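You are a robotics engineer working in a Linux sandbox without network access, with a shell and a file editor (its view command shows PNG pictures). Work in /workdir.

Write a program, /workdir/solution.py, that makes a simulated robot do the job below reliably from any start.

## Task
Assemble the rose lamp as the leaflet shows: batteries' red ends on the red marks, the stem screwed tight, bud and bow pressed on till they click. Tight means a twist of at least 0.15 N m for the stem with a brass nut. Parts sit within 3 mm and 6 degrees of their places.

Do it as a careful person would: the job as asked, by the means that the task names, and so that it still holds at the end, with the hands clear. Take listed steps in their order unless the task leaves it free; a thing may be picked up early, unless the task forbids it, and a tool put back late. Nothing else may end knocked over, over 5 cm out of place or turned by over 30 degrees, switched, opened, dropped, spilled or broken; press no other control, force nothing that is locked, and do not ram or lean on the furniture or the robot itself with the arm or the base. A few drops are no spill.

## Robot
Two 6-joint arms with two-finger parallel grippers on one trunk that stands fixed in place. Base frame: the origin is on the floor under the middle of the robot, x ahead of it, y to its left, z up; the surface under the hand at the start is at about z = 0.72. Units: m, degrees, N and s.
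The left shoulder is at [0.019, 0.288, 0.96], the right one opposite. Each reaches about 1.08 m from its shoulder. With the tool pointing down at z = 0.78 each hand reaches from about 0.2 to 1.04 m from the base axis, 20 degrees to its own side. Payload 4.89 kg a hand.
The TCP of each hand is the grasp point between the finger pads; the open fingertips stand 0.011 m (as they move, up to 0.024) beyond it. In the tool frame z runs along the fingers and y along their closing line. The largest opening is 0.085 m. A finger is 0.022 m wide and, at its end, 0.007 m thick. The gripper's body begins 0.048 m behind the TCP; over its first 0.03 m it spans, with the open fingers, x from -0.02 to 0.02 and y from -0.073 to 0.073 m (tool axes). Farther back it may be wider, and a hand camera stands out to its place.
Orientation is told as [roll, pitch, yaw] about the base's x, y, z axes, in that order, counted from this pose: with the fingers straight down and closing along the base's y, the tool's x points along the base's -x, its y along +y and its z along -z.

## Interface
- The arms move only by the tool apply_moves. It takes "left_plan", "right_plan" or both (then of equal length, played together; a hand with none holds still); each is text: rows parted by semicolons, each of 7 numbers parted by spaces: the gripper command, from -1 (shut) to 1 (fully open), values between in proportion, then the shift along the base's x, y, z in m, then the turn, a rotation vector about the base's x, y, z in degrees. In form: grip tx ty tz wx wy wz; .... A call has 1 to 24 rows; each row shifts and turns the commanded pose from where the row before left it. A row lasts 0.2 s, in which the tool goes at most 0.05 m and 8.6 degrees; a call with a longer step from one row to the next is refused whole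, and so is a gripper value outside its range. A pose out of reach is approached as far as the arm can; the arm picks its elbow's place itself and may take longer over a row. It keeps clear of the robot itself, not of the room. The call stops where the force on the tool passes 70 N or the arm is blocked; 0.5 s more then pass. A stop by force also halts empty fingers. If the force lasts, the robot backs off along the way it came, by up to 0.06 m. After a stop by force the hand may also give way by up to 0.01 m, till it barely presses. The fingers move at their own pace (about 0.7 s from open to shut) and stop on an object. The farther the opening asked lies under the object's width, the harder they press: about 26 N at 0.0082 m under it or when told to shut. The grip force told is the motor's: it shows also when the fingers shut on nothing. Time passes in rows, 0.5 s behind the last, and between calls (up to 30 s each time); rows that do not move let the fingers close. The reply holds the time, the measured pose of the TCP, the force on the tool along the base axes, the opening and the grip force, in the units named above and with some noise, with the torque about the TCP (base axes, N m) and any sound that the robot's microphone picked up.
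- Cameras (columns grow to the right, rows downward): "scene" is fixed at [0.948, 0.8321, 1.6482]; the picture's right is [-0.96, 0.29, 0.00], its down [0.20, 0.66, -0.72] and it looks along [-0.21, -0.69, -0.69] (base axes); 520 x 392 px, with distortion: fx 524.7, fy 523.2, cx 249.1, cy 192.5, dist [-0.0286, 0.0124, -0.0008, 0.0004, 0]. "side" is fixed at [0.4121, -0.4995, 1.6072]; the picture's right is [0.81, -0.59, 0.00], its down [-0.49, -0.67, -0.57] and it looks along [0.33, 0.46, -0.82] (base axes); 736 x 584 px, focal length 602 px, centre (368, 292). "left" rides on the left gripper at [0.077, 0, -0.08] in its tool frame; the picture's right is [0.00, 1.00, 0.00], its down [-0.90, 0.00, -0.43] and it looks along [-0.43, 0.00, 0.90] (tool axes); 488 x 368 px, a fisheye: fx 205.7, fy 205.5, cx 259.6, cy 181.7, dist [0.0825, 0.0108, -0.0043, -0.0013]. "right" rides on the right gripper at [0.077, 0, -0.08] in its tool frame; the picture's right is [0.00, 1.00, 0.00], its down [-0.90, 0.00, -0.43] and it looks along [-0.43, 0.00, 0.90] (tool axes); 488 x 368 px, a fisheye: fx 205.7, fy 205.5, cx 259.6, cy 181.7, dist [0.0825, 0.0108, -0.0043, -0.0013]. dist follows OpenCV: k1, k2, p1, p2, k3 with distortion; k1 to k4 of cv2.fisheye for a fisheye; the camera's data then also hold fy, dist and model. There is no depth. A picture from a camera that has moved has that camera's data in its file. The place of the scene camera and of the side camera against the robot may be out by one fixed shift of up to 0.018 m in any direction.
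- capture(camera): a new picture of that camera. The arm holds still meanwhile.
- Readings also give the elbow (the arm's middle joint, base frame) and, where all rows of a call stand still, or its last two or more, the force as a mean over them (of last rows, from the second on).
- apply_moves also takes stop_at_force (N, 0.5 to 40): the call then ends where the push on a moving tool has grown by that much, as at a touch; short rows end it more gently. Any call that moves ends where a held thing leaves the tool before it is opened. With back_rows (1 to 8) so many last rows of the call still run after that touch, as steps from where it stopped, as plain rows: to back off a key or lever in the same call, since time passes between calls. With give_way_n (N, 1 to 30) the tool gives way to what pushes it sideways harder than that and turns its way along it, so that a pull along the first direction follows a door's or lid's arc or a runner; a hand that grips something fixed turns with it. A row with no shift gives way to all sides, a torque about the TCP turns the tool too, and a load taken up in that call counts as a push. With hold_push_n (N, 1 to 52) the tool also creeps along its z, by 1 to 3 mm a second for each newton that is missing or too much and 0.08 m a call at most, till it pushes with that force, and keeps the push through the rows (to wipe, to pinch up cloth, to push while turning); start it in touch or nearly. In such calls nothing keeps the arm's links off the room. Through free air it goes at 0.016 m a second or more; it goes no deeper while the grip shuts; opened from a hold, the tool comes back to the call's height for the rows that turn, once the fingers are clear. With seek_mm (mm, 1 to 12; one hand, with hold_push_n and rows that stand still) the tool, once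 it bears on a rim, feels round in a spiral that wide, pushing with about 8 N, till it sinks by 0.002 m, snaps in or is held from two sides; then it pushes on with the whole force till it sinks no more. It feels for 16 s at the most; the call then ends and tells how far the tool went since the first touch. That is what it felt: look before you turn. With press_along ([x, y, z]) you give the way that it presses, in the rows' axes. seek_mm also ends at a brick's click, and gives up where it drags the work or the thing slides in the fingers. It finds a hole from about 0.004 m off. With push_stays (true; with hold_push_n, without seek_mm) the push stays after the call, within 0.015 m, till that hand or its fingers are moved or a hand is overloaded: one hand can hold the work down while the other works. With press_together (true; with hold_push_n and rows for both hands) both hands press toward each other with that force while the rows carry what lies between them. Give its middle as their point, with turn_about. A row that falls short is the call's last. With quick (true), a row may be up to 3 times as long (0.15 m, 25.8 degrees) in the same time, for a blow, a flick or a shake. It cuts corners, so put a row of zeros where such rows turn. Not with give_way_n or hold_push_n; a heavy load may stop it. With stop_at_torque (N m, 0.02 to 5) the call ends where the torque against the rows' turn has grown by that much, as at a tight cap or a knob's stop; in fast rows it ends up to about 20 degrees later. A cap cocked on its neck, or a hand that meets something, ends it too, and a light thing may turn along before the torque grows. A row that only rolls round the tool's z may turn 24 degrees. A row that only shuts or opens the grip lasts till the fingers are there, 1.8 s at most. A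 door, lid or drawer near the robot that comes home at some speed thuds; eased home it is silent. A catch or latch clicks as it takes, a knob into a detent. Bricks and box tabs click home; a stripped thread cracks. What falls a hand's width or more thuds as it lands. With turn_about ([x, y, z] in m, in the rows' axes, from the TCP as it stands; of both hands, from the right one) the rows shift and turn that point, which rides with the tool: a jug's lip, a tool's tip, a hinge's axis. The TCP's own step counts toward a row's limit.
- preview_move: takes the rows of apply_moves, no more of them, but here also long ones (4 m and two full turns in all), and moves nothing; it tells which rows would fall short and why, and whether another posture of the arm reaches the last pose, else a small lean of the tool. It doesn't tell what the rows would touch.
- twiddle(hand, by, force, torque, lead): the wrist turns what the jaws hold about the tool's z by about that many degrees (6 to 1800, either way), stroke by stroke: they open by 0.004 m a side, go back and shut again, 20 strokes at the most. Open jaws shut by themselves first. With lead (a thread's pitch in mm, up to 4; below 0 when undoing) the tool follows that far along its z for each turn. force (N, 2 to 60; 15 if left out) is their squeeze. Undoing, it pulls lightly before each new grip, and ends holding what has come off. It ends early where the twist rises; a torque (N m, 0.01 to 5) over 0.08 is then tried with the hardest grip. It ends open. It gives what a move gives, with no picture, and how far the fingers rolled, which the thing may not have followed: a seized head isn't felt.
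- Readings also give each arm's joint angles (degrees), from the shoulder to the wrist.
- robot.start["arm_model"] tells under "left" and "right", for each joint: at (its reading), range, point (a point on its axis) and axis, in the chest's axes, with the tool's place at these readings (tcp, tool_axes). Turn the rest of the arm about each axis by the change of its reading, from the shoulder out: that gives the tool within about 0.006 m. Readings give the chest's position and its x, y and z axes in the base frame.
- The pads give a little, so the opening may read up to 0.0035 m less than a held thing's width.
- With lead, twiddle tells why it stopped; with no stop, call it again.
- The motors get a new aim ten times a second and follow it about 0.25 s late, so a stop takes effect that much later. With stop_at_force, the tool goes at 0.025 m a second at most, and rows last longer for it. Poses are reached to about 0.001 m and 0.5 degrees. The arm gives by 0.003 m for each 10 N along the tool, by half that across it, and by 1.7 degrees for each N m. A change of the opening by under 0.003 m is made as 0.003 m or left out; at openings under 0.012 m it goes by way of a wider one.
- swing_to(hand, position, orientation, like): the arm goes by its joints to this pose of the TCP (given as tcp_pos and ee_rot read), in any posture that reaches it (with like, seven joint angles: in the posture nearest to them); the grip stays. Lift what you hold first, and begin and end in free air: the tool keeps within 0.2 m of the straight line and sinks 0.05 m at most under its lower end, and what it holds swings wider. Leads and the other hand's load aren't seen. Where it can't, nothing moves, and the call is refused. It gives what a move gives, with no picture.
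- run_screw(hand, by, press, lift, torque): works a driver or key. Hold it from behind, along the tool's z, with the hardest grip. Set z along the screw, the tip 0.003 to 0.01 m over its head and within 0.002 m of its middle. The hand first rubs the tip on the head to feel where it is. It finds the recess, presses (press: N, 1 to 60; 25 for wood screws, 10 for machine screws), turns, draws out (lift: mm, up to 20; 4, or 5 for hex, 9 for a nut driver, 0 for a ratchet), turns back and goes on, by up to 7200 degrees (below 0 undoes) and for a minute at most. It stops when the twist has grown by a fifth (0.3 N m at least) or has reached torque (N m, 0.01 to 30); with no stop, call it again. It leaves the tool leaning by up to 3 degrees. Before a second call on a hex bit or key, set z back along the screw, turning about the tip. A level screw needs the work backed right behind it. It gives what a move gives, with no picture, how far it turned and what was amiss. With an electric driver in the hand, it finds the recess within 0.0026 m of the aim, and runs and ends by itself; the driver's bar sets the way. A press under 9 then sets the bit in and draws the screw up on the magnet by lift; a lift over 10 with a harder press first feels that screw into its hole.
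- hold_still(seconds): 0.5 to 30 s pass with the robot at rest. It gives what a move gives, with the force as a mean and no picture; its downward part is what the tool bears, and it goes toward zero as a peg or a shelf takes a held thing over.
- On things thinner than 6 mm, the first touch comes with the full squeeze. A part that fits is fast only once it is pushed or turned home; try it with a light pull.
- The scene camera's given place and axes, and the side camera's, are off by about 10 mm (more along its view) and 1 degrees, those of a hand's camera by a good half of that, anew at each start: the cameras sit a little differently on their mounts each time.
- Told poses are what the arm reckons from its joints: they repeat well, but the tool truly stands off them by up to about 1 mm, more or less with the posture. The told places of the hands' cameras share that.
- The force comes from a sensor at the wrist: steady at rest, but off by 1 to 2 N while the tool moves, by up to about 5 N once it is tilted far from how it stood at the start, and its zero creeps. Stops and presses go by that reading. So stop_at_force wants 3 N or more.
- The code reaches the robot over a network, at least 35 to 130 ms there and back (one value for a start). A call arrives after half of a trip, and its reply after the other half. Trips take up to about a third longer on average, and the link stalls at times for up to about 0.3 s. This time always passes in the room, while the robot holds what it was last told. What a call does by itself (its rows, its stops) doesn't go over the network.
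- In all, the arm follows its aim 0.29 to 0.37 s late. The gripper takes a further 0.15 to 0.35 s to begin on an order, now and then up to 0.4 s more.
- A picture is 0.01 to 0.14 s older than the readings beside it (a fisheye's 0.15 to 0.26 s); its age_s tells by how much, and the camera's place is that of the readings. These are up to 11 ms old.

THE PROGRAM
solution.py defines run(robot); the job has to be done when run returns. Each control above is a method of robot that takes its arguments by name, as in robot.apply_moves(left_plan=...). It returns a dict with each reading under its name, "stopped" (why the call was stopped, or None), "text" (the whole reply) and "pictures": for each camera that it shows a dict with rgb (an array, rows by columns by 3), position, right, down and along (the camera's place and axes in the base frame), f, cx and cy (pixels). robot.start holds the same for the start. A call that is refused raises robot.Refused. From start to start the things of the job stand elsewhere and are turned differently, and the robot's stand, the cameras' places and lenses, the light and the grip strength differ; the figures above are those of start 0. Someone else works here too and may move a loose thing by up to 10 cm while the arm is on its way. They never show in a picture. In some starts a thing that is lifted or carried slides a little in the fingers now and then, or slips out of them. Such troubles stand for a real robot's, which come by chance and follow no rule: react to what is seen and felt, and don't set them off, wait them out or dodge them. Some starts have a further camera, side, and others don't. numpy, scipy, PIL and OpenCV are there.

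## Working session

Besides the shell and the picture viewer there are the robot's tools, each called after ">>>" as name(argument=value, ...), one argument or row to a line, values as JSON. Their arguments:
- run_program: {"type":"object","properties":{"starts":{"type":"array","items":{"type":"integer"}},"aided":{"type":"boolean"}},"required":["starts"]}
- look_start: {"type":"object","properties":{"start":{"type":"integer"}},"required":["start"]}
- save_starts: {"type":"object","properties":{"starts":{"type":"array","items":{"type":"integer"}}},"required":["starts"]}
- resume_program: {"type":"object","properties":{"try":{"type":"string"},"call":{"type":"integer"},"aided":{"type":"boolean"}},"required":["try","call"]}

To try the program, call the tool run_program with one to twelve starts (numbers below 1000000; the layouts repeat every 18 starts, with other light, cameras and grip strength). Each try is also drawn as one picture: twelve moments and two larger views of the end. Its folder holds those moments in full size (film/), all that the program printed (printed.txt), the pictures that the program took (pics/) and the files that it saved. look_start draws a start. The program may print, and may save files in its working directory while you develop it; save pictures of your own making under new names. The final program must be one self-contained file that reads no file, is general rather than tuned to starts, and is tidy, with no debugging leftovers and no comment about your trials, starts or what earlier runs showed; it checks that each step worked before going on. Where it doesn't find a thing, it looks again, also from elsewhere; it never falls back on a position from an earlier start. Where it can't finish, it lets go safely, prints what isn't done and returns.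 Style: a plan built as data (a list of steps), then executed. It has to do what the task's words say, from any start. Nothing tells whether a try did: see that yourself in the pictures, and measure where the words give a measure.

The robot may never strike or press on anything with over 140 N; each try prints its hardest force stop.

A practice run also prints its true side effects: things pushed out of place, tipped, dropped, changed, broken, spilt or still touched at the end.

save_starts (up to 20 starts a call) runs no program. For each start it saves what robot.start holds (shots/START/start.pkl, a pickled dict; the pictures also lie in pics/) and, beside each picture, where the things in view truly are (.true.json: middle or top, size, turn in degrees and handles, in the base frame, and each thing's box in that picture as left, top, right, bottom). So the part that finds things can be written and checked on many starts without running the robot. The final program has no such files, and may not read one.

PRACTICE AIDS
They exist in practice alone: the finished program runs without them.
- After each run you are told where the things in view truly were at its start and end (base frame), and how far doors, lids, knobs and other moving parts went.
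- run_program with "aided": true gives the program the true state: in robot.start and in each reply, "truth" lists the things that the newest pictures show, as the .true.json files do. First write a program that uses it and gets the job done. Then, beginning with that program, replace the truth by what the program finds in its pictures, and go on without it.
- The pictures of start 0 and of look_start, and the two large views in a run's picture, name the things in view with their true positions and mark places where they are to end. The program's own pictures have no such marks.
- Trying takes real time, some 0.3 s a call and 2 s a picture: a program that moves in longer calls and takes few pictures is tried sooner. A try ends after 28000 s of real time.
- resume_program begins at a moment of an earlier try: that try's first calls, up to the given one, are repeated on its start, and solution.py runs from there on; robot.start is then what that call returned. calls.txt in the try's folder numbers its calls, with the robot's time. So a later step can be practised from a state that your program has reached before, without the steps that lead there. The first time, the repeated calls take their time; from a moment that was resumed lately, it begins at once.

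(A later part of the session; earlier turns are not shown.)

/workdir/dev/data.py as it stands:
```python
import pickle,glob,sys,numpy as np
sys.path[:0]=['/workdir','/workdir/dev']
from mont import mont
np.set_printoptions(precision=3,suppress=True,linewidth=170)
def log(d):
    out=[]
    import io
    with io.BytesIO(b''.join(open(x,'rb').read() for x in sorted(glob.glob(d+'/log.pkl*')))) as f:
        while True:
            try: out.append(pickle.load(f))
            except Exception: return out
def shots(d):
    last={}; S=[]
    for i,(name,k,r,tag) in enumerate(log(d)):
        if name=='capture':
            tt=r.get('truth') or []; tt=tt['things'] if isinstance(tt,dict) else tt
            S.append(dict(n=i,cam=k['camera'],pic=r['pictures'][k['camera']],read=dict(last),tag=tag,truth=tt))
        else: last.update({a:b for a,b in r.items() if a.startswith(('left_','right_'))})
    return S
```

```bash
cd /workdir; cat src/25* src/30* src/35*
```

```text
# ---------------------------------------------------------------- the kit

def lathe(*profile, lobes=0):
    """A round body from (radius, height) or (radius, height, depth of its lobes), in mm."""
    circle = ring(1, 60 if max(cut[0] for cut in profile) > 20 else 32)
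    wave = np.cos(lobes * np.arctan2(circle[:, 1:2], circle[:, :1]))
    return np.vstack([circle * (r + sum(depth) * wave) + UP * z for r, z, *depth in profile]) * MM


def blade(angle, twist, *ribs, lift=0):
    """A leaf or loop from ribs (distance from the axis, half width, height), in mm."""
    points = [(x, side * y, lift + z + side * y * twist) for x, y, z in ribs for side in (1, -1)]
    return moved(spun(angle), np.array(points) * MM)


def cell(start, end):
    return lathe((6.8, start), (6.8, end))[:, [2, 0, 1]] + UP * 7 * MM


def wall(inner, outer, height):
    """A ring-shaped wall as convex blocks, in mm."""
    arc = lathe((inner, 0), (outer, height)).reshape(2, 60, 3)[:, :6].reshape(-1, 3)
    return [moved(spun(angle), arc) for angle in range(0, 360, 30)]


@dataclass
class Grip:
    width: float            # mm between the fingers
    tips: tuple             # mm from the part's foot up to the fingertips, the best first
    aslant: tuple           # the same for a hand that comes from the side
    step: float = 15        # turn between the directions in which the fingers may close
    length: float = 0       # mm between the fingers if they must take it by its ends
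    bites: tuple = (11, 7, 4.5)     # mm by which the fingers may reach past it, the best first
    offset: float = 0       # mm from its axis to the middle between the fingers
    heading: float = 0      # turn of the fingers there
    slant: float = 20       # a hand that leans by more than this comes from the side
    foot: float = 0         # mm of its foot that are all the fingers can get at when it lies
    skews: tuple = (0,)     # turns by which the fingers may stand off their heading

    def stances(self):
        """Frames on the part in which the fingers close along y, each with its skew."""
        angles = np.arange(0, 360 if self.offset else 180, self.step)
        middle = frame([self.offset * MM, 0, 0]) @ spun(self.heading)
        return [(spun(angle) @ middle @ spun(flip + skew), skew)
                for angle, flip, skew in itertools.product(angles, (0, 180), self.skews)]


@dataclass(eq=False)
class Part:
    name: str
    pieces: list            # the convex pieces that show in pictures: (colour, points)
    grip: Grip = None
    period: float = 0       # its shape repeats after this turn; 0 for a round part
    rests: tuple = (0,)     # tilts at which it can lie on a table
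    blocks: list = None     # the convex pieces that are in a hand's way, if they are others
    spare: Grip = None      # a second grip, only for carrying

    def __post_init__(self):
        self.blocks = self.blocks or [points for _, points in self.pieces]
        self.points = np.vstack(self.blocks)
        self.height = self.points[:, 2].max()

    def middle(self, pose):
        return moved(pose, UP * self.height / 2)[0]

    def focus(self, pose):
        """The point to aim a camera at."""
        return moved(pose, np.vstack([points for _, points in self.pieces])).mean(0)

    def levels(self, pose):
        return moved(pose, self.points)[:, 2]

    def turned(self, pose, axes):
        """The pose with other axes and the same middle."""
        return frame(self.middle(pose) - axes[:, 2] * self.height / 2, axes)

    def grounded(self, pose):
        return shifted(pose, UP * (TABLE - self.levels(pose).min()))

    def rest_poses(self):
        for lean in self.rests:
            for heading in np.arange(0, 360 if lean % 180 else self.period or 1, 15):
                for spin in (90, 270) if lean % 180 and self.period == 360 else (0,):
                    pose = spun(heading) @ pitched(lean) @ spun(spin)
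                    yield shifted(self.grounded(pose), UP * 3 * MM)


BAY = 28.5                  # mm from the base's axis to the middle of a battery
LEAF = (7, 5.7, 13.8), (14, 11.3, 18.3), (22, 10.4, 22.5), (32, 8.3, 23.6), (40.7, 0.5, 25.6)
SEPAL = (10, 4.2, 13.4), (15, 4.9, 13.6), (20, 4.9, 11.3), (23.9, 0.5, 7.8)
LOOP = (8, 5.1, 2), (24.1, 5.1, 13.8), (21.2, 5.1, 17.9)
CELL = [("white", cell(-24.4, 10.5)), ("red", cell(10.5, 23.6))]
NUT, ROD = lathe((12.7, 0), (12.7, 13)), lathe((3.5, 13), (3.5, 77.6))
KNOB, PEG = lathe((10.7, 160.5), (10.7, 179)), lathe((6, 179), (6, 186))
GLASS = lathe((50.2, 10), (50.2, 119), (48, 135), (36, 149), (18, 157))
RED_PETALS = lathe((8, 0), (20.8, 10), (25.8, 20, 0.6), (27.8, 34.6, -1), lobes=5)
PINK_PETALS = lathe((7, 0), (13.4, 10), (16.5, 22, -0.5), (17.5, 38.3, 0.9), lobes=4)
BULB = lathe((5.3, 0), (8.1, 9), (8.6, 18), (8.7, 34), (7.6, 40), (3.7, 43.6))

BASE = Part("base", [("brown or white", lathe((62.4, 0), (62, 27), (61.6, 33)))],
            blocks=[lathe((50, 0), (50, 7)), lathe((5, 0), (3, 50)),
                    *wall(50, 60, 23), *wall(56, 62, 33)])
BATTERIES = [Part(name, CELL, Grip(14.1, (3.5,), (2,), 180, 49.5, (11, 4, -4, 35)), 360)
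             for name in ("first battery", "second battery")]
COVER = Part("cover", [("green", lathe((54, 0), (54, 4))), ("green", lathe((14, 4), (14, 18)))],
             Grip(28, (6, 9), (6,)))
STEM = Part("stem", [("gold", NUT), ("green", ROD)], Grip(6.7, (24, 34), (19, 31, 43)), 0, (98, 0),
            [NUT, ROD, lathe((1.7, 78), (1.7, 85))])
SLEEVE = Part("leaf sleeve", [("green", lathe((7.1, 0), (7.1, 34))),
                              ("green", blade(0, -0.32, *LEAF)),
                              ("green", blade(180, -0.32, *LEAF, lift=5.8))],
              Grip(14.1, (10, 18), (21,), 180, foot=10), 360, (0, 90, 180))
CALYX = Part("calyx", [("green", lathe((7, 0), (12.4, 14)))]
             + [("green", blade(72 * i, -0.29, *SEPAL)) for i in range(5)],
             Grip(43.6, (1.5,), (), 72, bites=(11,), offset=2.25, heading=90, slant=10), 72, (0, 180),
             spare=Grip(45.9, (1.5,), (1.5,), 72, bites=(17,), offset=7.4, skews=(0, -10, 10)))
RED_CUP = Part("red cup", [("red", RED_PETALS)], Grip(54.4, (12, 20), (11,)), 72, (0, 45, 180))
PINK_CUP = Part("pink cup", [("pink", PINK_PETALS)], Grip(35, (27,), (15,)), 90, (0, 80, 180))
BUD = Part("bud", [("cream or glare", BULB)], Grip(17.9, (29.5,), (10, 19, 3), 15, 43.6), 0, (90, 0))
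DOME = Part("dome", [("gold or glare", KNOB), ("gold or glare", PEG)], Grip(21.6, (162,), (163,)),
            blocks=[lathe((53.5, 0), (53.5, 159)), KNOB, PEG])
BOW = Part("bow", [("purple", lathe((12, 0), (18, 19), (8, 25)))]
           + [("purple", blade(45 * i, 0, *LOOP)) for i in range(8)],
           Grip(46.5, (3, 7), (3,)), 45, (0, 40))
KIT = [BASE, COVER, *BATTERIES, STEM, SLEEVE, CALYX, RED_CUP, PINK_CUP, BUD, BOW, DOME]


# ---------------------------------------------------------------- fitting shapes to pictures

def outline(view, pieces, pose):
    """For each convex piece: its colour, its points on the shape's outline, and tangents."""
    hulls, found = [], []
    for _, points in pieces:
        local = view.local(moved(pose, points))
        flat = local[:, :2] / np.maximum(local[:, 2:], 0.01)
        order = cv2.convexHull(flat.astype(np.float32), returnPoints=False)[:, 0]
        order = np.r_[order, order[0]]
        rays = unit(local[order])
        hulls.append((points[order], rays, unit(np.cross(rays[:-1], rays[1:]))))
    for (colour, _), (corners, rays, own) in zip(pieces, hulls):
        way = np.r_[0, np.cumsum(np.linalg.norm(np.diff(rays, axis=0), axis=1))]
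        spots = np.arange(0, 0.999 * way[-1], max(0.006, way[-1] / 150))
        marks = np.interp(spots, way, range(len(way)))
        tangents = np.diff(corners, axis=0)[marks.astype(int)]
        points = corners[marks.astype(int)] + (marks % 1)[:, None] * tangents
        local = view.local(moved(pose, points))
        shown = pick(view.clear, view.pixels(local)[None])[0] > 0.5
        for _, _, sides in hulls:
            if sides is not own:
                shown &= (local @ sides.T).min(1) < 1e-5
        if shown.any():
            found.append((colour, points[shown], tangents[shown], corners.mean(0)))
    return found


def traced(view, pieces, pose, reach):
    """The outline's points, their pixels, normals, nearest edges, filling and colours."""
    rows = []
    for colour, points, tangents, middle in outline(view, pieces, pose):
        pixels, normals = crossing(view, moved(pose, points), tangents @ pose[:3, :3].T)
        deepest = points + np.clip(middle - points, -0.008, 0.008)
        inside = view.project(moved(pose, np.linspace(points, deepest, 5)[1:-1]))
        rows.append((points, pixels, normals, *view.edges(view.like(colour), pixels, normals, reach),
                     pick(view.like(colour), inside).mean(0), [colour] * len(points)))
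    return [np.concatenate(column) for column in zip(*rows)]


def agreement(views, pieces, pose):
    """How well the pictures bear the pose out, from 0 to 1. Each colour must have its part in it."""
    traces = [trace[3:] for view in views if (trace := traced(view, pieces, pose, 3))]
    if not traces:
        return 0.0
    offsets, found, filled, colours = map(np.concatenate, zip(*traces))
    shares = found * np.minimum(1.5 * filled, 1) / (1 + offsets ** 2)
    weakest = min(np.r_[shares[colours == colour], 1, 1].mean() for colour in set(colours))
    return min(shares.sum() / (len(shares) + 10), 2 * weakest)


FREE, STANDING, SLIDING = [0, 1, 2, 3, 4, 5], [0, 1, 2, 5], [0, 1, 5]


def fit(views, pieces, pose, freedom, reaches):
    """The pose, moved until the shape's outline lies on the edges in the pictures.

    The last unknown is by how many pixels blur and glare have swollen the outline.
    """
    middle = np.vstack([points for _, points in pieces]).mean(0)
    for reach in reaches:
        pivot, ways = frame(moved(pose, middle)[0]), np.eye(6)[freedom]
        trials = np.array([pivot @ nudge(0.01 * way) @ np.linalg.inv(pivot) @ pose for way in ways])
        slopes, misses = [np.diag([0.15] * len(ways) + [2])], [np.zeros(len(ways) + 1)]
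        for view in views:
            if trace := traced(view, pieces, pose, reach):
                points, pixels, normals, offsets, found = trace[:5]
                slope = ((view.project(moved(trials, points)) - pixels) * normals).sum(-1) / 0.01
                slopes.append(np.c_[slope.T, np.ones(len(points))][found])
                misses.append(offsets[found])
        slopes, misses, step = np.vstack(slopes), np.concatenate(misses), misses[0]
        for scale in reach * np.array([1, 0.4, 0.2, 0.2]):
            weighted = slopes.T / (1 + ((slopes @ step - misses) / scale) ** 2)
            step = np.linalg.solve(weighted @ slopes, weighted @ misses)
        pose = pivot @ nudge(np.clip(step[:-1], -15, 15) @ ways) @ np.linalg.inv(pivot) @ pose
    return pose


def refine(views, part, pose):
    """The fitted pose; level and on the table unless the pictures clearly say otherwise."""
    pose, upright = fit(views, part.pieces, pose, FREE, (5, 4, 3, 3)), part in (BASE, DOME)
    if part in BATTERIES:
        across = unit(np.cross(UP, pose[:3, 0]))
        pose = part.turned(pose, np.c_[pose[:3, 0], across, np.cross(pose[:3, 0], across)])
    if upright or tilt(pose) < 15:
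        level = fit(views, part.pieces, part.turned(pose, levelled(pose)[:3, :3]), STANDING, (3, 3))
        loss = agreement(views, part.pieces, pose) - agreement(views, part.pieces, level)
        pose = level if upright or loss < 0.05 or tilt(pose) < 3.5 else pose
    if part.levels(pose).min() < TABLE + 0.0045 or part is BASE:
        return fit(views, part.pieces, part.grounded(pose), SLIDING, (3, 3))
    # Pale parts seem higher than they lie, because their shaded underside fades into the wood.
    return shifted(pose, -UP * 0.002 * (part in (BUD, *BATTERIES)))


CONVINCING = 0.45
GRID = 0.003
GROUND = lattice(np.arange(0.45, 1.2, GRID), np.arange(-0.66, 0.66, GRID), 0).reshape(250, -1, 3)


def cells(points):
    """Rows and columns of the table's grid under the points."""
    index = np.rint((points[..., :2] - GROUND[0, 0, :2]) / GRID).astype(np.int32)
    return np.clip(index, 0, np.int32(GROUND.shape[:2]) - 1)


def around(point, radius):
    return np.linalg.norm(GROUND[..., :2] - point[:2], axis=-1) < radius


def overhead(views, colour, points):
    """How much a level grid of points has a colour, judged mostly from the steepest views."""
    total, weights = np.zeros((2, *points.shape[:2]), np.float32)
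    for view in views:
        pixels, away = view.project(points), view.pose[:3, 3] - points
        weight = pick(view.clear, pixels) * away[..., 2] ** 2 / (away ** 2).sum(-1) ** 3
        total += weight * pick(view.like(colour), pixels)
        weights += weight
    return total / (weights + 1e-3)


def best_views(views, point, count=5):
    seeing = [view for view in views if pick(view.clear, view.project(point)[None, None]) > 0.5]
    return sorted(seeing, key=lambda view: np.linalg.norm(view.pose[:3, 3] - point))[:count]


def likely_places(views, part, ground):
    """The ways in which the part can lie, and for each a map of where its colours match."""
    maps, poses, scores = {}, [], []
    for pose in part.rest_poses():
        poses.append(shifted(pose, -part.middle(pose) * [1, 1, 0]))
        matches = []
        for colour in dict(part.pieces):
            stamp = np.zeros((49, 49), np.float32)
            blocks = [moved(poses[-1], points) for other, points in part.pieces if other == colour]
            for block in blocks:
                corners = np.rint(block[:, 1::-1] / GRID + 24).astype(np.int32)
                cv2.fillConvexPoly(stamp, cv2.convexHull(corners), 1)
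            rim = cv2.dilate(stamp, np.ones((5, 5))) - stamp
            key = colour, round(np.vstack(blocks)[:, 2].mean(), 2)
            if key not in maps:
                maps[key] = overhead(views, colour, ground + UP * key[1])
            matches.append(cv2.filter2D(maps[key], -1, stamp / stamp.sum() - rim / rim.sum()))
        scores.append((np.min(matches, axis=0) + np.mean(matches, axis=0)) / 2)
    return poses, np.array(scores)


def find(views, part, allowed, raised, possible):
    """The part's pose, if the pictures show it on an allowed cell, about so far above the table."""
    left, top, width, height = cv2.boundingRect(np.uint8(allowed))
    window = np.s_[max(top - 24, 0):top + height + 24, max(left - 24, 0):left + width + 24]
    ground, best, found = GROUND[window] + UP * raised, CONVINCING, None
    poses, scores = likely_places(views, part, ground)
    scores *= allowed[window]
    for _ in range(5):
        if scores.max() < 0.08 or best > 0.6:
            break
        spot = ground[np.unravel_index(scores.argmax(), scores.shape)[1:]]
        near = np.linalg.norm(ground - spot, axis=-1) < 0.02
        chosen, local = best_views(views, spot + part.focus(poses[0])), scores[:, near]
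        ranked = np.argsort(-local.max(1))
        for lean in part.rests if len(chosen) > 1 else ():
            guesses = [shifted(poses[i], ground[near][local[i].argmax()])
                       for i in ranked if abs(tilt(poses[i]) - lean) < 1]
            for guess in guesses[:4]:
                pose = refine(chosen, part, fit(chosen, part.pieces, guess, STANDING, (9, 6, 4)))
                score = agreement(chosen, part.pieces, pose) - 0.1 * (tilt(pose) > 120)
                if score > best and allowed[tuple(cells(part.middle(pose)))] and possible(pose):
                    best, found = score, pose
        scores[:, near] = 0
    return found


def glass_line(views, pose):
    """How plainly a thin dark line runs along the dome's outline, from -1 to 1."""
    depths = [np.zeros(50)]
    for view in views:
        for _, points, tangents, _ in outline(view, [("glass", GLASS)], pose):
            pixels, normals = crossing(view, moved(pose, points), tangents @ pose[:3, :3].T)
            shades = pick(view.logs, pixels + np.arange(-4, 5)[:, None, None] * normals)[..., 2]
            depths.append(np.minimum(shades[:2].mean(0), shades[-2:].mean(0)) - shades[3:6].mean(0))
    return np.tanh(np.concatenate(depths) / 0.08).mean()


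def fallen_dome(views, allowed):
    """The pose of a dome that lies on its side with its knob over an allowed cell, or None."""
    def placed(values):
        return frame([*values[:2] * MM, level]) @ spun(values[2]) @ pitched(90) @ frame(-DOME.focus(frame()))

    def miss(values):
        return -glass_line(seeing, placed(values))

    level, best, found = TABLE + DOME.points[:, 0].max(), 0.18, None
    gold = overhead(views, "gold", GROUND + UP * level)
    gold = (cv2.blur(gold, (7, 7)) - cv2.blur(gold, (15, 15))) * allowed
    for _ in range(12):
        knob = GROUND[np.unravel_index(gold.argmax(), gold.shape)] + UP * level
        gold[around(knob, 0.03)], seeing = 0, best_views(views, knob, 3)
        guess = min(lattice(*knob[:2] / MM, range(0, 360, 2)), key=miss)
        simplex = guess + 3 * np.eye(4, 3)
        result = minimize(miss, guess, method="Nelder-Mead", tol=0.1, options={"initial_simplex": simplex})
        if -result.fun > best:
            best, found = -result.fun, fit(seeing, DOME.pieces, placed(result.x), [0, 1], (3, 3))
    return found


def marked(view, colour, poses, spot):
    """How much a spot (in mm) on a part has a colour, for each of the part's poses."""
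    points = moved(poses, (spiral(1.5, 2) + spot) * MM)
    return pick(view.like(colour), view.project(points)).mean(1)


def right_way_up(views, bow):
    """The bow's pose, turned over if need be: a smooth ring on top of it is its socket's rim."""
    rings = moved(bow, spiral(0.001, 5)[:, None] + ring(0.0105, 32) + UP * BOW.height * (tilt(bow) < 90))
    shades = [pick(view.logs, view.project(rings))[..., 2] for view in views]
    ripple = min(abs(shade - np.roll(shade, 2, axis=1)).mean(1).min() for shade in shades)
    if (ripple < 0.07) == (tilt(bow) > 90):
        return bow
    return refine(views, BOW, fit(views, BOW.pieces, BOW.turned(bow, bow[:3, :3] @ DOWN), FREE, (6, 4)))


def bay_heading(view, base):
    """The base's pose, turned so that x points to the red marks of an empty battery bay."""
    angles = np.arange(-180, 180, 0.5)
    poses = np.array([base @ spun(angle) for angle in angles])
    crosses, squares = (marked(view, "reddish", poses, spot) for spot in ((30, -9, 8), (18, -BAY, 10)))
    crosses, squares = crosses + np.roll(crosses, 360), squares + np.roll(squares, 360)
    scores = crosses * squares * marked(view, "brown", poses, (-16, -BAY, 16))
    if scores.max() < 0.5:
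        raise Setback("no empty bay is in sight")
    best, near = np.argmax(scores - abs(angles) / 600), np.arange(-28, 29)
    return poses[best] @ spun(np.average(near / 2, weights=crosses.take(best + near, mode="wrap")))
```

```bash
cd /workdir; cat src/40* 
```

```text
# ---------------------------------------------------------------- what stands on the table

def widened(heights, radius):
    size = 2 * round(radius / GRID) + 1
    return cv2.dilate(np.float32(heights), cv2.getStructuringElement(cv2.MORPH_ELLIPSE, (size, size)))


def footprint(points):
    """The grid's cells under the convex hull of the points."""
    mask = np.zeros(GROUND.shape[:2], np.uint8)
    return cv2.fillConvexPoly(mask, cv2.convexHull(cells(points)[:, ::-1]), 1) > 0


def opened(mask):
    """The mask without specks."""
    return cv2.morphologyEx(np.uint8(mask), cv2.MORPH_OPEN, np.ones((3, 3)))


def patches(mask, least_area):
    """The connected patches of a mask, the largest first."""
    labels = cv2.connectedComponents(opened(mask))[1]
    areas = np.bincount(labels.ravel()) * GRID ** 2
    return [labels == i for i in np.argsort(-areas) if i and areas[i] > least_area]


def leaflet_heights(sheet):
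    """A leaflet leans back from the front edge of the patch that it hides on the table."""
    depth = GRID * np.cumsum(np.cumsum(sheet, axis=0) > 0, axis=0)
    width = depth[-1] > np.median(depth[-1][sheet.any(0)]) - 0.03
    return np.minimum(2.8 * depth, 0.28) * width


class Table:
    """Where the parts are, and how high everything else stands."""

    def __init__(self):
        self.places, self.lamp, self.tried_spots = {}, [BASE], []
        self.fixtures = np.full(GROUND.shape[:2], TABLE + 0.2)
        self.top = np.zeros(GROUND.shape[:2], bool)

    @property
    def stack(self):
        """The parts on the lamp's axis, from the top down."""
        parts = [part for part, pose in self.places.items() if level_gap(pose, self.places[BASE]) < 0.008]
        return sorted(parts, key=lambda part: -part.focus(self.places[part])[2])

    @property
    def summit(self):
        """The highest point on the lamp's axis."""
        top = max(part.levels(self.places[part]).max() for part in self.stack)
        return np.array([*self.places[BASE][:2, 3], top])

    def chart(self, views):
        """Maps the bare table top, and the boards, leaflets and other things on it."""
        def seen(colour, height=0.0):
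            return overhead(views, colour, GROUND + UP * (TABLE + height))

        if not (bare := patches(seen("table") > 0.5, 0.01)):
            raise Setback("the table is not in sight")
        top = footprint(GROUND[np.any(bare, axis=0)])
        heights, table = np.zeros(top.shape), seen("table", 0.008)
        for board in patches(top & (seen("wood", 0.008) - table > 0.55), 0.0006):
            box = cv2.minAreaRect(np.float32(GROUND[board][:, :2]))
            # A narrow board is a holder with pins along its edges.
            heights[footprint(cv2.boxPoints(box))] = 0.01 if min(box[1]) > 0.04 else 0.016
        heights[cv2.blur(table, (5, 5)) > 0.75] = 0
        solid = widened(~top, 0.02) + widened(self.part_heights(), 0.012) == 0
        rest = solid & (table < 0.35)
        for block in patches(rest & ((heights == 0) | (seen("brown", 0.014) > 0.4)), 0.0005):
            heights[block] = 0.02
        heights[widened(rest & (seen("white", 0.03) > 0.4), 0.006) > 0] = 0.05
        for low, high in itertools.pairwise((0.012, 0.035, 0.065, 0.1, 0.14, 0.185)):
            solid &= seen("wood", low) < 0.4
            heights = np.maximum(heights, high * opened(solid))
        paper = np.uint8(top & (seen("white") - seen("green") > 0.5))
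        for sheet in patches(cv2.morphologyEx(paper, cv2.MORPH_CLOSE, np.ones((7, 7))), 0.008)[::-1]:
            slope = leaflet_heights(footprint(GROUND[sheet]))
            heights = np.where(widened(footprint(GROUND[sheet]), 0.015) + slope > 0, slope, heights)
            heights[:, ~top.any(0)] = slope.max(1, keepdims=True)
        self.fixtures, self.top = TABLE + heights, top

    def heights(self, without):
        return np.maximum(self.fixtures, self.part_heights(without))

    def part_heights(self, without=()):
        heights = np.zeros(GROUND.shape[:2])
        for part, pose in self.places.items():
            for block in () if part in without else part.blocks:
                points = moved(pose, block)
                np.maximum(heights, points[:, 2].max(), heights, where=footprint(points))
        return heights

    def is_print(self, part, pose):
        """Whether a supposed battery is only the picture of one on the base's floor."""
        return (part in BATTERIES and level_gap(pose, self.places.get(BASE, frame())) < 0.05
                and pose[2, 3] < TABLE + 0.005)

    def search(self, views, part, allowed, raised=0.0):
        """Notes where the pictures show the part, and tells whether they do. A part that was
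        overlooked before and charted as a fixture is struck from the chart."""
        for other, pose in self.places.items():
            if other not in (part, BASE, DOME):
                allowed = allowed & ~around(other.middle(pose), 0.012)
        pose = find(views, part, allowed, raised, lambda pose: not self.is_print(part, pose))
        if pose is None:
            return False
        under, foot = footprint(moved(pose, part.points)), part.levels(pose).min()
        if np.median(self.fixtures[under]) > foot + 0.017:
            self.fixtures[widened(under, 0.009) > 0] = max(foot, TABLE)
        seeing = best_views(views, part.focus(pose))
        if (self.heights([part])[under] == TABLE).mean() > 0.7 and foot < TABLE + 0.011:
            pose = fit(seeing, part.pieces, part.grounded(pose), SLIDING, (4, 3, 3))
        self.note(part, right_way_up(seeing[:3], pose) if part is BOW else pose)
        return True

    def recheck(self, views, point):
        """Looks again for loose things near the point that are no longer where they were."""
        for part, pose in list(self.places.items()):
            seeing = best_views(views, part.focus(pose))
            if (part not in self.lamp[1:] and level_gap(pose, frame(point)) < 0.2
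                    and len(seeing) > 1 and agreement(seeing, part.pieces, pose) < 0.2):
                self.search(views, part, around(pose[:3, 3], 0.15))

    def shows(self, view, part, least):
        """Whether the picture shows the part where it is thought to be."""
        pose = fit([view], part.pieces, self.places[part], SLIDING, (6, 4, 3))
        return gap(pose, self.places[part]) < 0.008 and agreement([view], part.pieces, pose) > least

    def is_bare(self, view, point):
        """Whether the picture shows nothing new on the table round the point."""
        bare = around(point, 0.06) & (widened(self.heights(()) + ~self.top, 0.018) < TABLE + MM)
        pixels = view.project(np.vstack([point, GROUND[bare] + UP * TABLE]))[None]
        strange = pick(view.clear, pixels) * (pick(view.like("wood or shade"), pixels) < 0.3)
        return strange.sum() * GRID ** 2 < 0.0003

    def track(self, view):
        """Follows the lamp by the uppermost landmark that shows well; tells whether one does."""
        for part in self.stack:
            known = self.places[part]
            if part in (BOW, DOME, COVER, BASE):
                pose = fit([view], part.pieces, known, SLIDING, (8, 5, 3, 3))
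                if agreement([view], part.pieces, pose) > 0.4:
                    self.note(BASE, shifted(self.places[BASE], (pose - known)[:3, 3]))
                    return True
            view.hide([points for _, points in part.pieces], known)
        return False

    def note(self, part, pose):
        """Records a part's place. All that is on the base goes along with it."""
        if part is BASE and BASE in self.places:
            base = self.places[BASE]
            for other, place in self.places.items():
                if level_gap(place, base) < 0.045:
                    self.places[other] = shifted(place, (pose - base)[:3, 3])
        self.places[part] = pose

    def neighbours(self, part):
        """The loose parts that stand close to this one for their height, the closest first."""
        middle, gaps = part.middle(self.places[part]), {}
        for other, pose in self.places.items():
            if other not in (part, *self.lamp):
                away = moved(pose, other.points) - middle
                gaps[other] = (np.hypot(*away[:, :2].T) - away[:, 2] / 2).min()
        return [other for other in sorted(gaps, key=gaps.get) if gaps[other] < 0.045]

    def free_spots(self, part, start, bringer, taker):
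        """Places where one arm can set the part down in easy reach of another, the best first."""
        heights = self.heights([part])
        free, airy, inland = (GRID * cv2.distanceTransform(np.uint8(mask), cv2.DIST_L2, 5) for mask in
                              (self.top & (heights == TABLE), heights < TABLE + 0.09, self.top))
        costs = (np.linalg.norm((GROUND - start)[..., :2], axis=-1) - 10 * np.minimum(free, 0.055)
                 - 3 * np.minimum(airy, 0.14) - 4 * np.minimum(inland, 0.1)
                 - 0.5 * around(bringer.shoulder, 0.9)
                 + sum(0.3 * around(spot, 0.05) for spot in self.tried_spots))
        costs[(free < part.points[:, 0].max() + 0.006) | ~around(taker.shoulder, 0.86)] = np.inf
        spots = []
        while len(spots) < 16 and np.isfinite(costs.min()):
            spots.append(GROUND[np.unravel_index(costs.argmin(), costs.shape)])
            costs[around(spots[-1], 0.04)] = np.inf
        if not spots:
            raise Setback(f"the table has no free spot for the {part.name}")
        return spots


class Clearance:
    """Judges tool poses against what stands on the table."""

    def __init__(self, table, without=()):
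        self.maps = {0: table.heights(without)}
        self.dome = None if DOME in table.lamp else table.places.get(DOME)

    def headroom(self, points, margin):
        if margin not in self.maps:
            self.maps[margin] = widened(self.maps[0], margin)
        below = self.maps[margin][tuple(np.moveaxis(cells(points), -1, 0))]
        return (points[..., 2] - below).min(-1)

    def usable(self, side, poses):
        posture = Posture(side, poses)
        return posture.reachable & (self.headroom(posture.joints, 0.066) > 0.066)

    def clears(self, arm, poses):
        """Whether the hand and what it holds touch nothing in any of the poses."""
        return all(self.headroom(moved(pose, arm.points), 0.006) > 0.003 for pose in poses)

    def airy(self, arm, poses):
        """Whether the arm may pass briskly through each pose with what it holds.

        The tall dome may have been moved since it was seen, so an empty hand gives it a wide berth.
        """
        airy = self.usable(arm.side, poses)
        points, floor = moved(poses[airy], arm.points), 0.055
        if self.dome is not None and not arm.load:
            near = np.linalg.norm(points[..., :2] - self.dome[:2, 3], axis=-1) < 0.15
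            floor = np.where(near, DOME.height, floor)
        airy[airy] = (self.headroom(points, 0.018) > 0.012) & (points[..., 2] > TABLE + floor).all(1)
        return airy

    def costs(self, side, poses, width, slack, rise):
        """How tight each pose is (inf if too tight) for a hand that comes down from `rise`
        above and whose fingers work between `width` and `slack` more."""
        usable = self.usable(side, poses) & Posture(side, shifted(poses, UP * rise)).reachable
        costs = np.where(usable, 0.3 * (Posture(side, poses).roll / 180) ** 2, np.inf)
        fingers, body = hand_points(width + slack)
        fingers = np.vstack([fingers, hand_points(width)[0]])
        fingers, body = moved(poses[usable], fingers), moved(poses[usable], body)
        for margin, price in (0.015, 0.2), (0.006, 0.4), (0.003, 2.5), (0, 8):
            depth = np.maximum(0.001 - self.headroom(fingers, margin),
                               0.006 - self.headroom(body, 2 * margin + 0.006))
            costs[usable] += price * np.clip(depth / 0.003, 0, 1)
        blocked = ((depth > 0.012) | (self.headroom(body, 0.003) < 0.002)
                   | (fingers[..., 2].min(1) < TABLE))
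        costs[usable] += np.where(blocked, np.inf, 0)
        return costs

    def easiest(self, arm, poses, extra, width, slack, rise):
        """The least costly pose, or None."""
        costs = self.costs(arm.side, poses, width, slack, rise) + arm.effort(poses) + extra
        return poses[costs.argmin()] if np.isfinite(costs).any() else None
```

```bash
cd /workdir; cat src/70*; cat dev/drop.py; cat dev/lab.py; cat dev/trace.py
```

```text
# ---------------------------------------------------------------- the steps

@dataclass
class Survey:
    words: str

    def do(self, shop):
        shop.survey()
        missing = [part.name for part in KIT if part not in shop.table.places]
        if BASE.name in missing or missing and shop.failures < 2:
            raise Setback(f"not found: {', '.join(missing)}")


@dataclass
class Mount:
    """Lowers a part onto the lamp, feels for its way in and gauges how it sits. In mm."""
    words: str
    part: Part
    seat: float             # its foot above the table when it is home
    entry: float = 0        # with its foot below this it has found its way in
    gauge: float = 0        # the opening at which the fingertips bear on its top
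    slack: float = 8        # how far the fingers open to let go
    slant = 20              # how far the hand may lean, for the sake of reach
    pushes = (12, 25)       # N, in turn, for as long as it is not home

    def do(self, shop):
        table = shop.table
        if not (self.over_seat(table) and self.secure(shop, shop.fitter)):
            arm = shop.fetch(self)
            self.insert(arm, self.approach(shop, arm))
            self.let_go(table, arm)
            if not self.secure(shop, arm):
                raise Setback(f"the {self.part.name} is not home")
        table.lamp.append(self.part)

    def home(self, table):
        return frame([*table.places[BASE][:2, 3], TABLE + self.seat * MM])

    def seats(self, table):
        return self.home(table) @ SPINS

    def rise(self, table):
        """How far above its seat the part is clear of the lamp."""
        return table.summit[2] + 0.012 - self.home(table)[2, 3]

    def over_seat(self, table):
        pose = table.places.get(self.part)
        return pose is not None and level_gap(pose, self.home(table)) < 0.006

    def way_in(self, table, arm, hold):
        """The tool's pose with the part home, or None."""
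        poses, width = self.seats(table) @ np.linalg.inv(hold), self.part.grip.width * MM
        clearance = Clearance(table, [self.part, *table.lamp])
        return clearance.easiest(arm, poses, 0, width, self.slack * MM, self.rise(table))

    def aim(self, shop, arm):
        view, load = shop.sight(arm), arm.load
        expected = view.tool @ load.seen
        seen = fit([view], self.part.pieces, expected, SLIDING, (8, 5, 3, 3))
        if abs((seen - expected)[:3, 3] @ view.tool[:3, 0]) > (1.6 + 0.3 * shop.failures) * MM:
            raise Setback(f"the {self.part.name} has slid in the fingers")
        return view

    def approach(self, shop, arm):
        """Brings the part over its seat and takes a last look; gives the tool's goal."""
        table, aimed_at = shop.table, frame()
        for _ in range(3):
            self.aim(shop, arm)
            if (pose := self.way_in(table, arm, arm.load.hold)) is None:
                raise Setback("the lamp is out of reach")
            shop.hover(arm, pose, self.rise(table))
            unmoved, aimed_at = gap(aimed_at, table.places[BASE]) < 0.003, table.places[BASE]
            if unmoved or table.shows(arm.past_load(arm.look()), BASE, 0.3):
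                return pose
        raise Setback("the lamp keeps moving")

    def insert(self, arm, pose):
        entered = self.probe(arm, pose, spiral(0.0012, 3), self.entry - self.seat)
        if entered is None:
            raise Setback(f"the {self.part.name} does not find its way in")
        return entered

    def probe(self, arm, pose, offsets, shortfall):
        """Tries the offsets until the hand gets within the shortfall of the pose's height."""
        for offset in offsets:
            goal = shifted(pose, offset)
            if offset.any():
                arm.follow([shifted(arm.pose, UP * 0.002)])
                arm.settle(shifted(goal, UP * (arm.pose - goal)[2, 3]))
            if not arm.feel(shifted(goal, -UP * 0.009)):
                raise Setback(f"the lamp is not under the {self.part.name}")
            if (arm.pose @ arm.load.hold)[2, 3] > arm.table.summit[2] + 0.005:
                raise Setback(f"the {self.part.name} touches too early")
            if (arm.pose - goal)[2, 3] < shortfall * MM:
                return goal
        return None

    def let_go(self, table, arm):
        arm.release(self.slack * MM)
        arm.rise(table.summit[2] + 0.036 - arm.pose[2, 3])

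    def is_home(self, arm, excess):
        return -0.004 < excess < 0.002

    def secure(self, shop, arm):
        """Touches the part's top, and presses on it if need be; tells whether it is home."""
        shop.sight(arm)
        table, height = shop.table, self.part.height / MM
        slants = np.array([0, -10, 10, -20, 20])
        seats = np.concatenate([self.seats(table) @ spun(flip) for flip in (0, 180)])
        rise = max(self.rise(table) - self.part.height, 0) + 0.03
        poses = np.concatenate([seats @ pinch(self.gauge, height + 0.8 * dip(slant), slant, 19 if slant else 11)
                                for slant in slants])
        pose = Clearance(table, [self.part, *table.lamp]).easiest(
            arm, poses, np.repeat(abs(slants) / 5, len(seats)), self.gauge * MM, 0, rise)
        if pose is None:
            raise Setback("the lamp is out of reach")
        arm.open_to(self.gauge * MM)
        shop.hover(arm, pose, rise)
        arm.feel(shifted(pose, -UP * 0.007))
        for push in self.pushes:
            excess = (arm.pose - pose)[2, 3]
            if excess > -0.004 and not self.is_home(arm, excess):
                arm.play(np.zeros((10, 6)), hold_push_n=push, press_along=[0, 0, -1])
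        excess = (arm.pose - pose)[2, 3]
        axes = levelled(table.places[self.part])[:3, :3]
        table.note(self.part, frame(self.home(table)[:3, 3] + UP * excess, axes))
        arm.rise(rise)
        return self.is_home(arm, excess)


class LayBattery(Mount):
    def do(self, shop):
        if not self.over_seat(shop.table):
            self.find_bay(shop.table, shop.sight(shop.fitter))
        super().do(shop)

    def find_bay(self, table, view):
        table.note(BASE, bay_heading(view, table.places[BASE]))

    def home(self, table):
        return table.places[BASE] @ frame(np.array([0, -BAY, self.seat]) * MM)

    def seats(self, table):
        return self.home(table)[None]

    def aim(self, shop, arm):
        self.find_bay(shop.table, super().aim(shop, arm))

    def secure(self, shop, arm):
        if not super().secure(shop, arm):
            return False
        view, seat = shop.sight(arm), self.seats(shop.table)
        return marked(view, "brown", seat, (-16, 0, 8))[0] < 0.4 < marked(view, "red", seat, (17, 0, 8))[0]


class ScrewOn(Mount):
    """Sets the stem on the screw and runs it down the six turns of its thread."""
    slant = 0
    pushes = ()

    def let_go(self, table, arm):
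        for _ in range(3):
            if arm.call(arm.robot.twiddle, hand=arm.side, by=715, force=15, lead=1.0):
                break
            arm.open_to(0.016)
            arm.settle(levelled(arm.pose))
        super().let_go(table, arm)

    def is_home(self, arm, excess):
        return -0.004 < excess < (self.entry - self.seat) * MM


class Tighten(Mount):
    """Turns the stem by its nut, bearing down so that the base cannot turn along."""
    torque = 0.15           # N m
    doubt = 0.09            # N m by which a single reading must exceed it
    pushes = ()

    def do(self, shop):
        arm = shop.fitter
        if not (any(self.stroke(shop, arm) for _ in range(16)) and self.secure(shop, arm)):
            raise Setback("the stem is not tight yet")

    def stroke(self, shop, arm):
        """Gives the nut up to an eighth of a turn; tells whether it is tight."""
        shop.sight(arm)
        table, nut = shop.table, self.home(shop.table)[:3, 3]
        poses, clearance = self.seats(table) @ pinch(25.4, 5, -15, 12.7), Clearance(table, table.lamp)
        costs = clearance.costs(arm.side, poses, 0.025, 0.009, 0.095)
        ahead = sum(np.roll(costs, i) for i in range(4))
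        pose = clearance.easiest(arm, poses, ahead, 0.025, 0.009, 0.095)
        if pose is None:
            raise Setback("the nut is out of reach")
        arm.open_to(0.034)
        shop.hover(arm, pose, 0.095)
        try:
            arm.feel(pose, 0.002, 5)
            zero = arm.twist(nut, 8)
            arm.open_to(0)
            if gap(arm.pose, pose) > 0.003 or not 0.023 < arm.opening < 0.0268:
                raise Setback("the fingers are not on the nut")
            arm.play([[0, 0, -min(5 + shop.failures, 10) * MM, 0, 0, 0]])
            return self.wrench(arm, nut, zero)
        finally:
            arm.open_to(0.034)
            arm.rise(0.1)

    def wrench(self, arm, nut, zero):
        """The pads creep under load, so the twist is read right after each little turn."""
        excesses = np.full(8, -self.torque)
        for _ in range(15):
            arm.play([[0, 0, 0, 0, 0, -1.5]] * 2, turn_about=(nut - arm.pose[:3, 3]).tolist())
            excesses = np.r_[excesses, arm.twist(nut, 1) - zero - self.torque]
            if any(excesses[-count:].mean() > self.doubt / count ** 0.5 for count in range(3, 9)):
                return True
            if (excesses > -0.03).sum() > 8:
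                raise Setback("the base turns along with the nut")
        return False


class Thread(Mount):
    """Slides a part down the stem."""

    def insert(self, arm, pose):
        pose = super().insert(arm, pose)
        if (arm.pose - pose)[2, 3] > 0.003:
            self.probe(arm, pose, ring(0.0007, 6), 3)


class ClickOn(Mount):
    pushes = (30, 45, 52)

    def insert(self, arm, pose):
        arm.sounds.clear()
        super().insert(arm, pose)

    def is_home(self, arm, excess):
        catches = [sound for sound in arm.sounds if sound in ("snap", "click", "pop")]
        return super().is_home(arm, excess) and bool(catches) and catches[-1] != "pop"


class PutDome(Mount):
    """A dome that has fallen over is stood up first."""

    def do(self, shop):
        if DOME not in shop.table.places:
            pose = fallen_dome(shop.look_round(), widened(shop.table.top, 0.09))
            if pose is not None:
                shop.table.note(DOME, pose)
                self.tip_up(shop, pose)
        super().do(shop)

    def tip_up(self, shop, pose):
        """Raises the knob in an arc, while the table bears the rim."""
        axis, width = unit(np.cross(pose[:3, 2], UP)), DOME.grip.width * MM
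        stages = [DOME.turned(pose, turn(axis * angle) @ pose[:3, :3]) for angle in range(0, 91, 5)]
        arc = np.array([DOME.grounded(stage) for stage in stages]) @ np.linalg.inv(pose)
        tools, *_, costs = map(np.array, zip(*side_grips(DOME, pose, DOME.grip)))
        clearance, nearest = Clearance(shop.table, [DOME]), shop.nearest(pose[:3, 3])
        for arm in nearest, shop.other(nearest):
            ways = [clearance.costs(arm.side, arc @ tool, width, 0.02, 0).max() for tool in tools]
            if (tool := clearance.easiest(arm, tools, costs + ways, width, 0.02, 0.05)) is not None:
                break
        else:
            raise Setback("no hand can get at the fallen dome")
        arm.open_to(width + 0.02)
        shop.hover(arm, tool, 0.05)
        if not shop.table.shows(arm.look(), DOME, 0.2):
            raise Setback("the dome has rolled away")
        if not arm.feel(tool, 0.002, 5) and arm.closes_on(width):
            arm.follow(arc @ arm.pose, 0.01)
            arm.open_to(width + 0.02)
            shop.table.note(DOME, arc[-1] @ pose)
        arm.rise(0.07)


ATTEMPTS = 10
PLAN = [
    Survey("find the parts"),
    LayBattery("lay in the first battery", BATTERIES[0], seat=8, entry=10, slack=3.2),
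    LayBattery("lay in the second battery", BATTERIES[1], seat=8, entry=10, slack=3.2),
    Mount("put the cover in", COVER, seat=23, entry=27, gauge=14),
    ScrewOn("screw the stem on", STEM, seat=41, entry=48.5),
    Tighten("tighten the stem", STEM, seat=41),
    Thread("slide the leaf sleeve on", SLEEVE, seat=54, entry=122.5, gauge=10),
    Thread("slide the calyx on", CALYX, seat=88, entry=122.5, gauge=12),
    Thread("slide the red cup on", RED_CUP, seat=102, entry=122.5, gauge=46),
    Thread("slide the pink cup on", PINK_CUP, seat=110, entry=122.5, gauge=28, slack=4),
    ClickOn("press the bud on", BUD, seat=119, entry=122.5),
    PutDome("put the dome on", DOME, seat=27, entry=50),
    ClickOn("press the bow on", BOW, seat=206, entry=209.5),
]


def run(robot):
    shop, steps = Workshop(robot), list(PLAN)
    while steps and shop.carry_out(steps[0]):
        print(f"Done: {steps.pop(0).words}.")
    for arm in shop.arms:
        with suppress(Setback):
            shop.park(arm)
    if steps:
        print(f"Not done: {'; '.join(step.words for step in steps)}.")

_play=Arm.play; _left={}; _rng=[]
def _dropping(s,rows,**o):
    if not _rng: _rng.append(np.random.default_rng(int(s.robot.start['pictures']['left']['rgb'].sum())))
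    if s.load and not o and len(rows)>1 and 'hand_over' not in _R.tag:
        rows=np.array(rows); part=s.load.part
        left=_left.setdefault(part,_rng[0].uniform(0.01,0.45)); way=np.cumsum(np.linalg.norm(rows[:,:3],axis=1))
        if way[-1]>left:
            k=int((way>left).argmax())+1; _left[part]=1e9
            _play(s,rows[:k]); _say('DROP',_err(part,s.pose@s.load.hold)); load,s.load=s.load,None
            s.grip=min(s.opening+0.012,0.085); _play(s,np.vstack([rows[k:k+4],np.zeros((2,6))])); s.grip=0; _play(s,np.zeros((1,6))); s.load=load
            return _play(s,np.zeros((1,6)))
        _left[part]-=way[-1]
    return _play(s,rows,**o)
Arm.play=_dropping
_wrap(Workshop,'hand_over',lambda r,s,a:_say('handed over'))
def print(*a,**k):
    _b.print(*a,**k,file=_TF,flush=True)
    if str(a[0]).startswith(('Not done')): _b.print(*a)
from data import *
import glob as _g, time, os
for _f in sorted(_g.glob('/workdir/src/*.py')): exec(compile(open(_f).read(),_f,'exec'))
DIRS=sorted(glob.glob('runs/029_*')+glob.glob('runs/030_*'))
def tool_of(r,h): return frame(r[h+'_tcp_pos'],Rotation.from_euler('xyz',r[h+'_ee_rot'],degrees=True).as_matrix()@DOWN)
def cals(S,M): return {c:Calibration(M[c],np.median([mkview(s).wood for s in S if s['cam']==c][:7],0)) for c in M}
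def mkview(s,corr=UNCALIBRATED):
    v=View(s['pic'],tool_of(s['read'],s['cam']),s['read'][s['cam']+'_opening'],corr); v.s=s; return v
def views_of(d):
    C=pickle.load(open('dev/cal2.pkl','rb')); S=shots(d); c=cals([s for s in S if s['tag']=='survey'],{h:C[d,h] for h in MIRROR}); return [mkview(s,c[s['cam']]) for s in S]
def overlay(v,pieces,P,size=260,reach=3):
    px=v.project(moved(P,np.vstack([p for _,p in pieces]))); c=(px.min(0)+px.max(0))/2; r=np.ptp(px,axis=0).max()*0.6+2; k=size/2/r
    im=cv2.warpAffine(v.rgb,np.array([[k,0,size/2-k*c[0]],[0,k,size/2-k*c[1]]]),(size,size),flags=cv2.INTER_CUBIC)
    tr=traced(v,pieces,P,reach)
    if tr:
        for p,f in zip(tr[1],tr[4]): cv2.circle(im,tuple(((p-c)*k+size/2).round().astype(int)),1,(0,255,255) if f else (0,0,255),-1)
    return im
class Fake:
    Refused=KeyError
    def __init__(s,start): s.start=start
def shop_of(d,k):
    st=pickle.load(open(f'{d}/state{k}.pkl','rb')); L=log(d); r=[x[2] for x in L[:st['n']+1] if x[0]!='capture'][-1]
    shop=Workshop(Fake(r)); T=shop.table; N={p.name:p for p in KIT}
    T.places={N[n]:v for n,v in st['places'].items()}; T.lamp=[N[n] for n in st['lamp']]; T.fixtures=st['fixtures'].astype(float).round(5); T.top=st.get('top')
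    for a,c in zip(shop.arms,st['corr']): a.calibration=Calibration(c,UNCALIBRATED.wood)
    return shop
def hmap(T): return cv2.applyColorMap((np.sqrt((T.heights(())-TABLE).clip(0)/0.3)*255).astype(np.uint8),cv2.COLORMAP_TURBO)[::-1,::-1,::-1]
def run_views(d):
    c=dict(zip(('left','right'),pickle.load(open(sorted(glob.glob(d+'/state*.pkl'))[0],'rb'))['corr'])); S=shots(d); c=cals(S[:14],c); return [mkview(s,c[s['cam']]) for s in S]

import pickle as _pickle, time as _time, traceback as _tb
np.set_printoptions(precision=4,suppress=True,linewidth=200)
_TN={'base':'lamp base','first battery':'battery','second battery':'battery','stem':'brass','red cup':'red petal','pink cup':'pink petal','leaf sleeve':'sleeve'}
import builtins as _b
_TF=open('trace.txt','w')
def print(*a,**k):
    _b.print(*a,**k,file=_TF,flush=True)
    if str(a[0]).startswith(('Setback','Not done')): _b.print(*a)
class _Recorder:
    def __init__(s, robot):
        s._r = robot; s.start = robot.start; s.Refused = robot.Refused
        s.f = open('log.pkl', 'wb'); s.n = 0; s.truth = {}; s.tag = ''; s.time=0
        s._log('start', {}, robot.start)
    def _log(s, name, k, r):
        r = dict(r); s.time=r.get('time',s.time)
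        if name == 'start': r['pictures'] = {}
        _pickle.dump((name, k, r, s.tag), s.f); s.f.flush()
        tt = r.get('truth') or []
        tt = tt['things'] if isinstance(tt, dict) else tt
        new = {}
        for t in tt: new.setdefault(t['name'], []).append(t)
        if name in ('start', 'capture'): s.truth.update(new)
        extra = [x[:150] for x in r['text'].split('\n') if not x.startswith(('left_', 'right_', 'chest', 'time', 'taken','strokes')) and 'joints allow' not in x and 'changed by as much' not in x and 'stops so far' not in x]
        if extra and name != 'start': print('  >>', s.n, r.get('time'), extra)
    def __getattr__(s, name):
        def call(**k):
            r = getattr(s._r, name)(**k); s.n += 1; s._log(name, k, r); return r
        return call
def _say(*a): print('   ',_R.n,*a)
def _err(part,pose):
    c=part.middle(pose); out=f'{part.name} {c.round(4)} tilt {tilt(pose):.0f}'
    T=[t for n in _R.truth if _TN.get(part.name,part.name) in n for t in _R.truth[n]]
    if T:
        t=min(T,key=lambda t:np.linalg.norm(t['centre']-c)); out+=f' | err {((c-t["centre"])/MM).round(1)} true tilt {t["tilt"]}'
        if part in (BASE,*BATTERIES): out+=f' yaw {np.degrees(np.arctan2(pose[1,0],pose[0,0])):.1f}/{t["yaw"]}'
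    return out
def _wrap(cls,name,after):
    f=getattr(cls,name)
    def g(*a,**k):
        old=_R.tag; _R.tag=old+'/'+name
        try: r=f(*a,**k)
        finally: _R.tag=old
        try: after(r,*a,**k)
        except Exception: _tb.print_exc()
        return r
    setattr(cls,name,g)
def _state(shop): return dict(places={p.name:v for p,v in shop.table.places.items()},lamp=[p.name for p in shop.table.lamp],fixtures=shop.table.fixtures.astype(np.float32),top=shop.table.top,corr=[a.calibration.mount for a in shop.arms],n=_R.n)
_wrap(Workshop,'survey',lambda r,s:_say('survey missing',[p.name for p in KIT if p not in s.table.places]))
_wrap(Workshop,'locate',lambda r,s,p:_say('locate',_err(p,s.table.places[p])))
_wrap(Workshop,'sight',lambda r,s,a:(p:=next(p for p in s.table.stack if p in (BOW,DOME,COVER,BASE))) and _say('sight',_err(p,s.table.places[p]),'cam',((r.pose-s.table.places[p])[:3,3]).round(2),'a %.2f'%agreement([r],p.pieces,s.table.places[p]),*(['drift',((np.linalg.inv(r.tool)@fit([r],a.load.part.pieces,r.tool@a.load.seen,SLIDING,(8,5,3,3))-a.load.seen)[:3,3]/MM).round(1),'\n          held',_err(a.load.part,a.pose@a.load.hold)] if a.load else [])))
_wrap(Workshop,'choose_grasp',lambda g,s,part,st=None:g and _say('grasp',g.arm.side,'direct' if g.direct else f'relay lean {g.lean:.0f}',f'tilt {180-tilt(g.pose):.0f} open {g.opening:.3f} roll {Posture(g.arm.side,g.pose).roll:.0f} cost {Clearance(s.table,[part]).costs(g.arm.side,g.pose[None],g.width,g.opening-g.width,g.rise)[0]:.2f}'))
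_wrap(Workshop,'take',lambda r,s,p,g:_say('took',g.arm.opening,'seen-hold',((g.arm.load.seen-g.arm.load.hold)[:3,3]/MM).round(1)))
_wrap(Workshop,'put_down',lambda r,s,a:_say('put',a.pose[:3,3].round(3),f'tilt {180-tilt(a.pose):.0f}'))
_wrap(Arm,'feel',lambda r,a,p,*x:_say('feel',r,((a.pose-p)[:3,3]/MM).round(1),a.read('ft_force')) if r or 'take' not in _R.tag else 0)
_wrap(Arm,'twist',lambda r,a,c,n=1:print(f'[{n}:{r:.2f}]',end=''))
_wrap(Mount,'secure',lambda r,st,s,a:_say('secure',r,'excess %.1f'%((s.table.places[st.part]-st.home(s.table))[2,3]/MM)))
_wrap(Workshop,'carry_out',lambda r,s,st:(_pickle.dump(_state(s),open('state%d.pkl'%PLAN.index(st),'wb')),_say('== t',_R.time,'real %.0f cpu %.0f'%(_time.time()-_T0,_time.process_time()))))
_run=run
def run(robot):
    global _R,_T0
    _R=_Recorder(robot); _T0=_time.time(); _run(_R)
```

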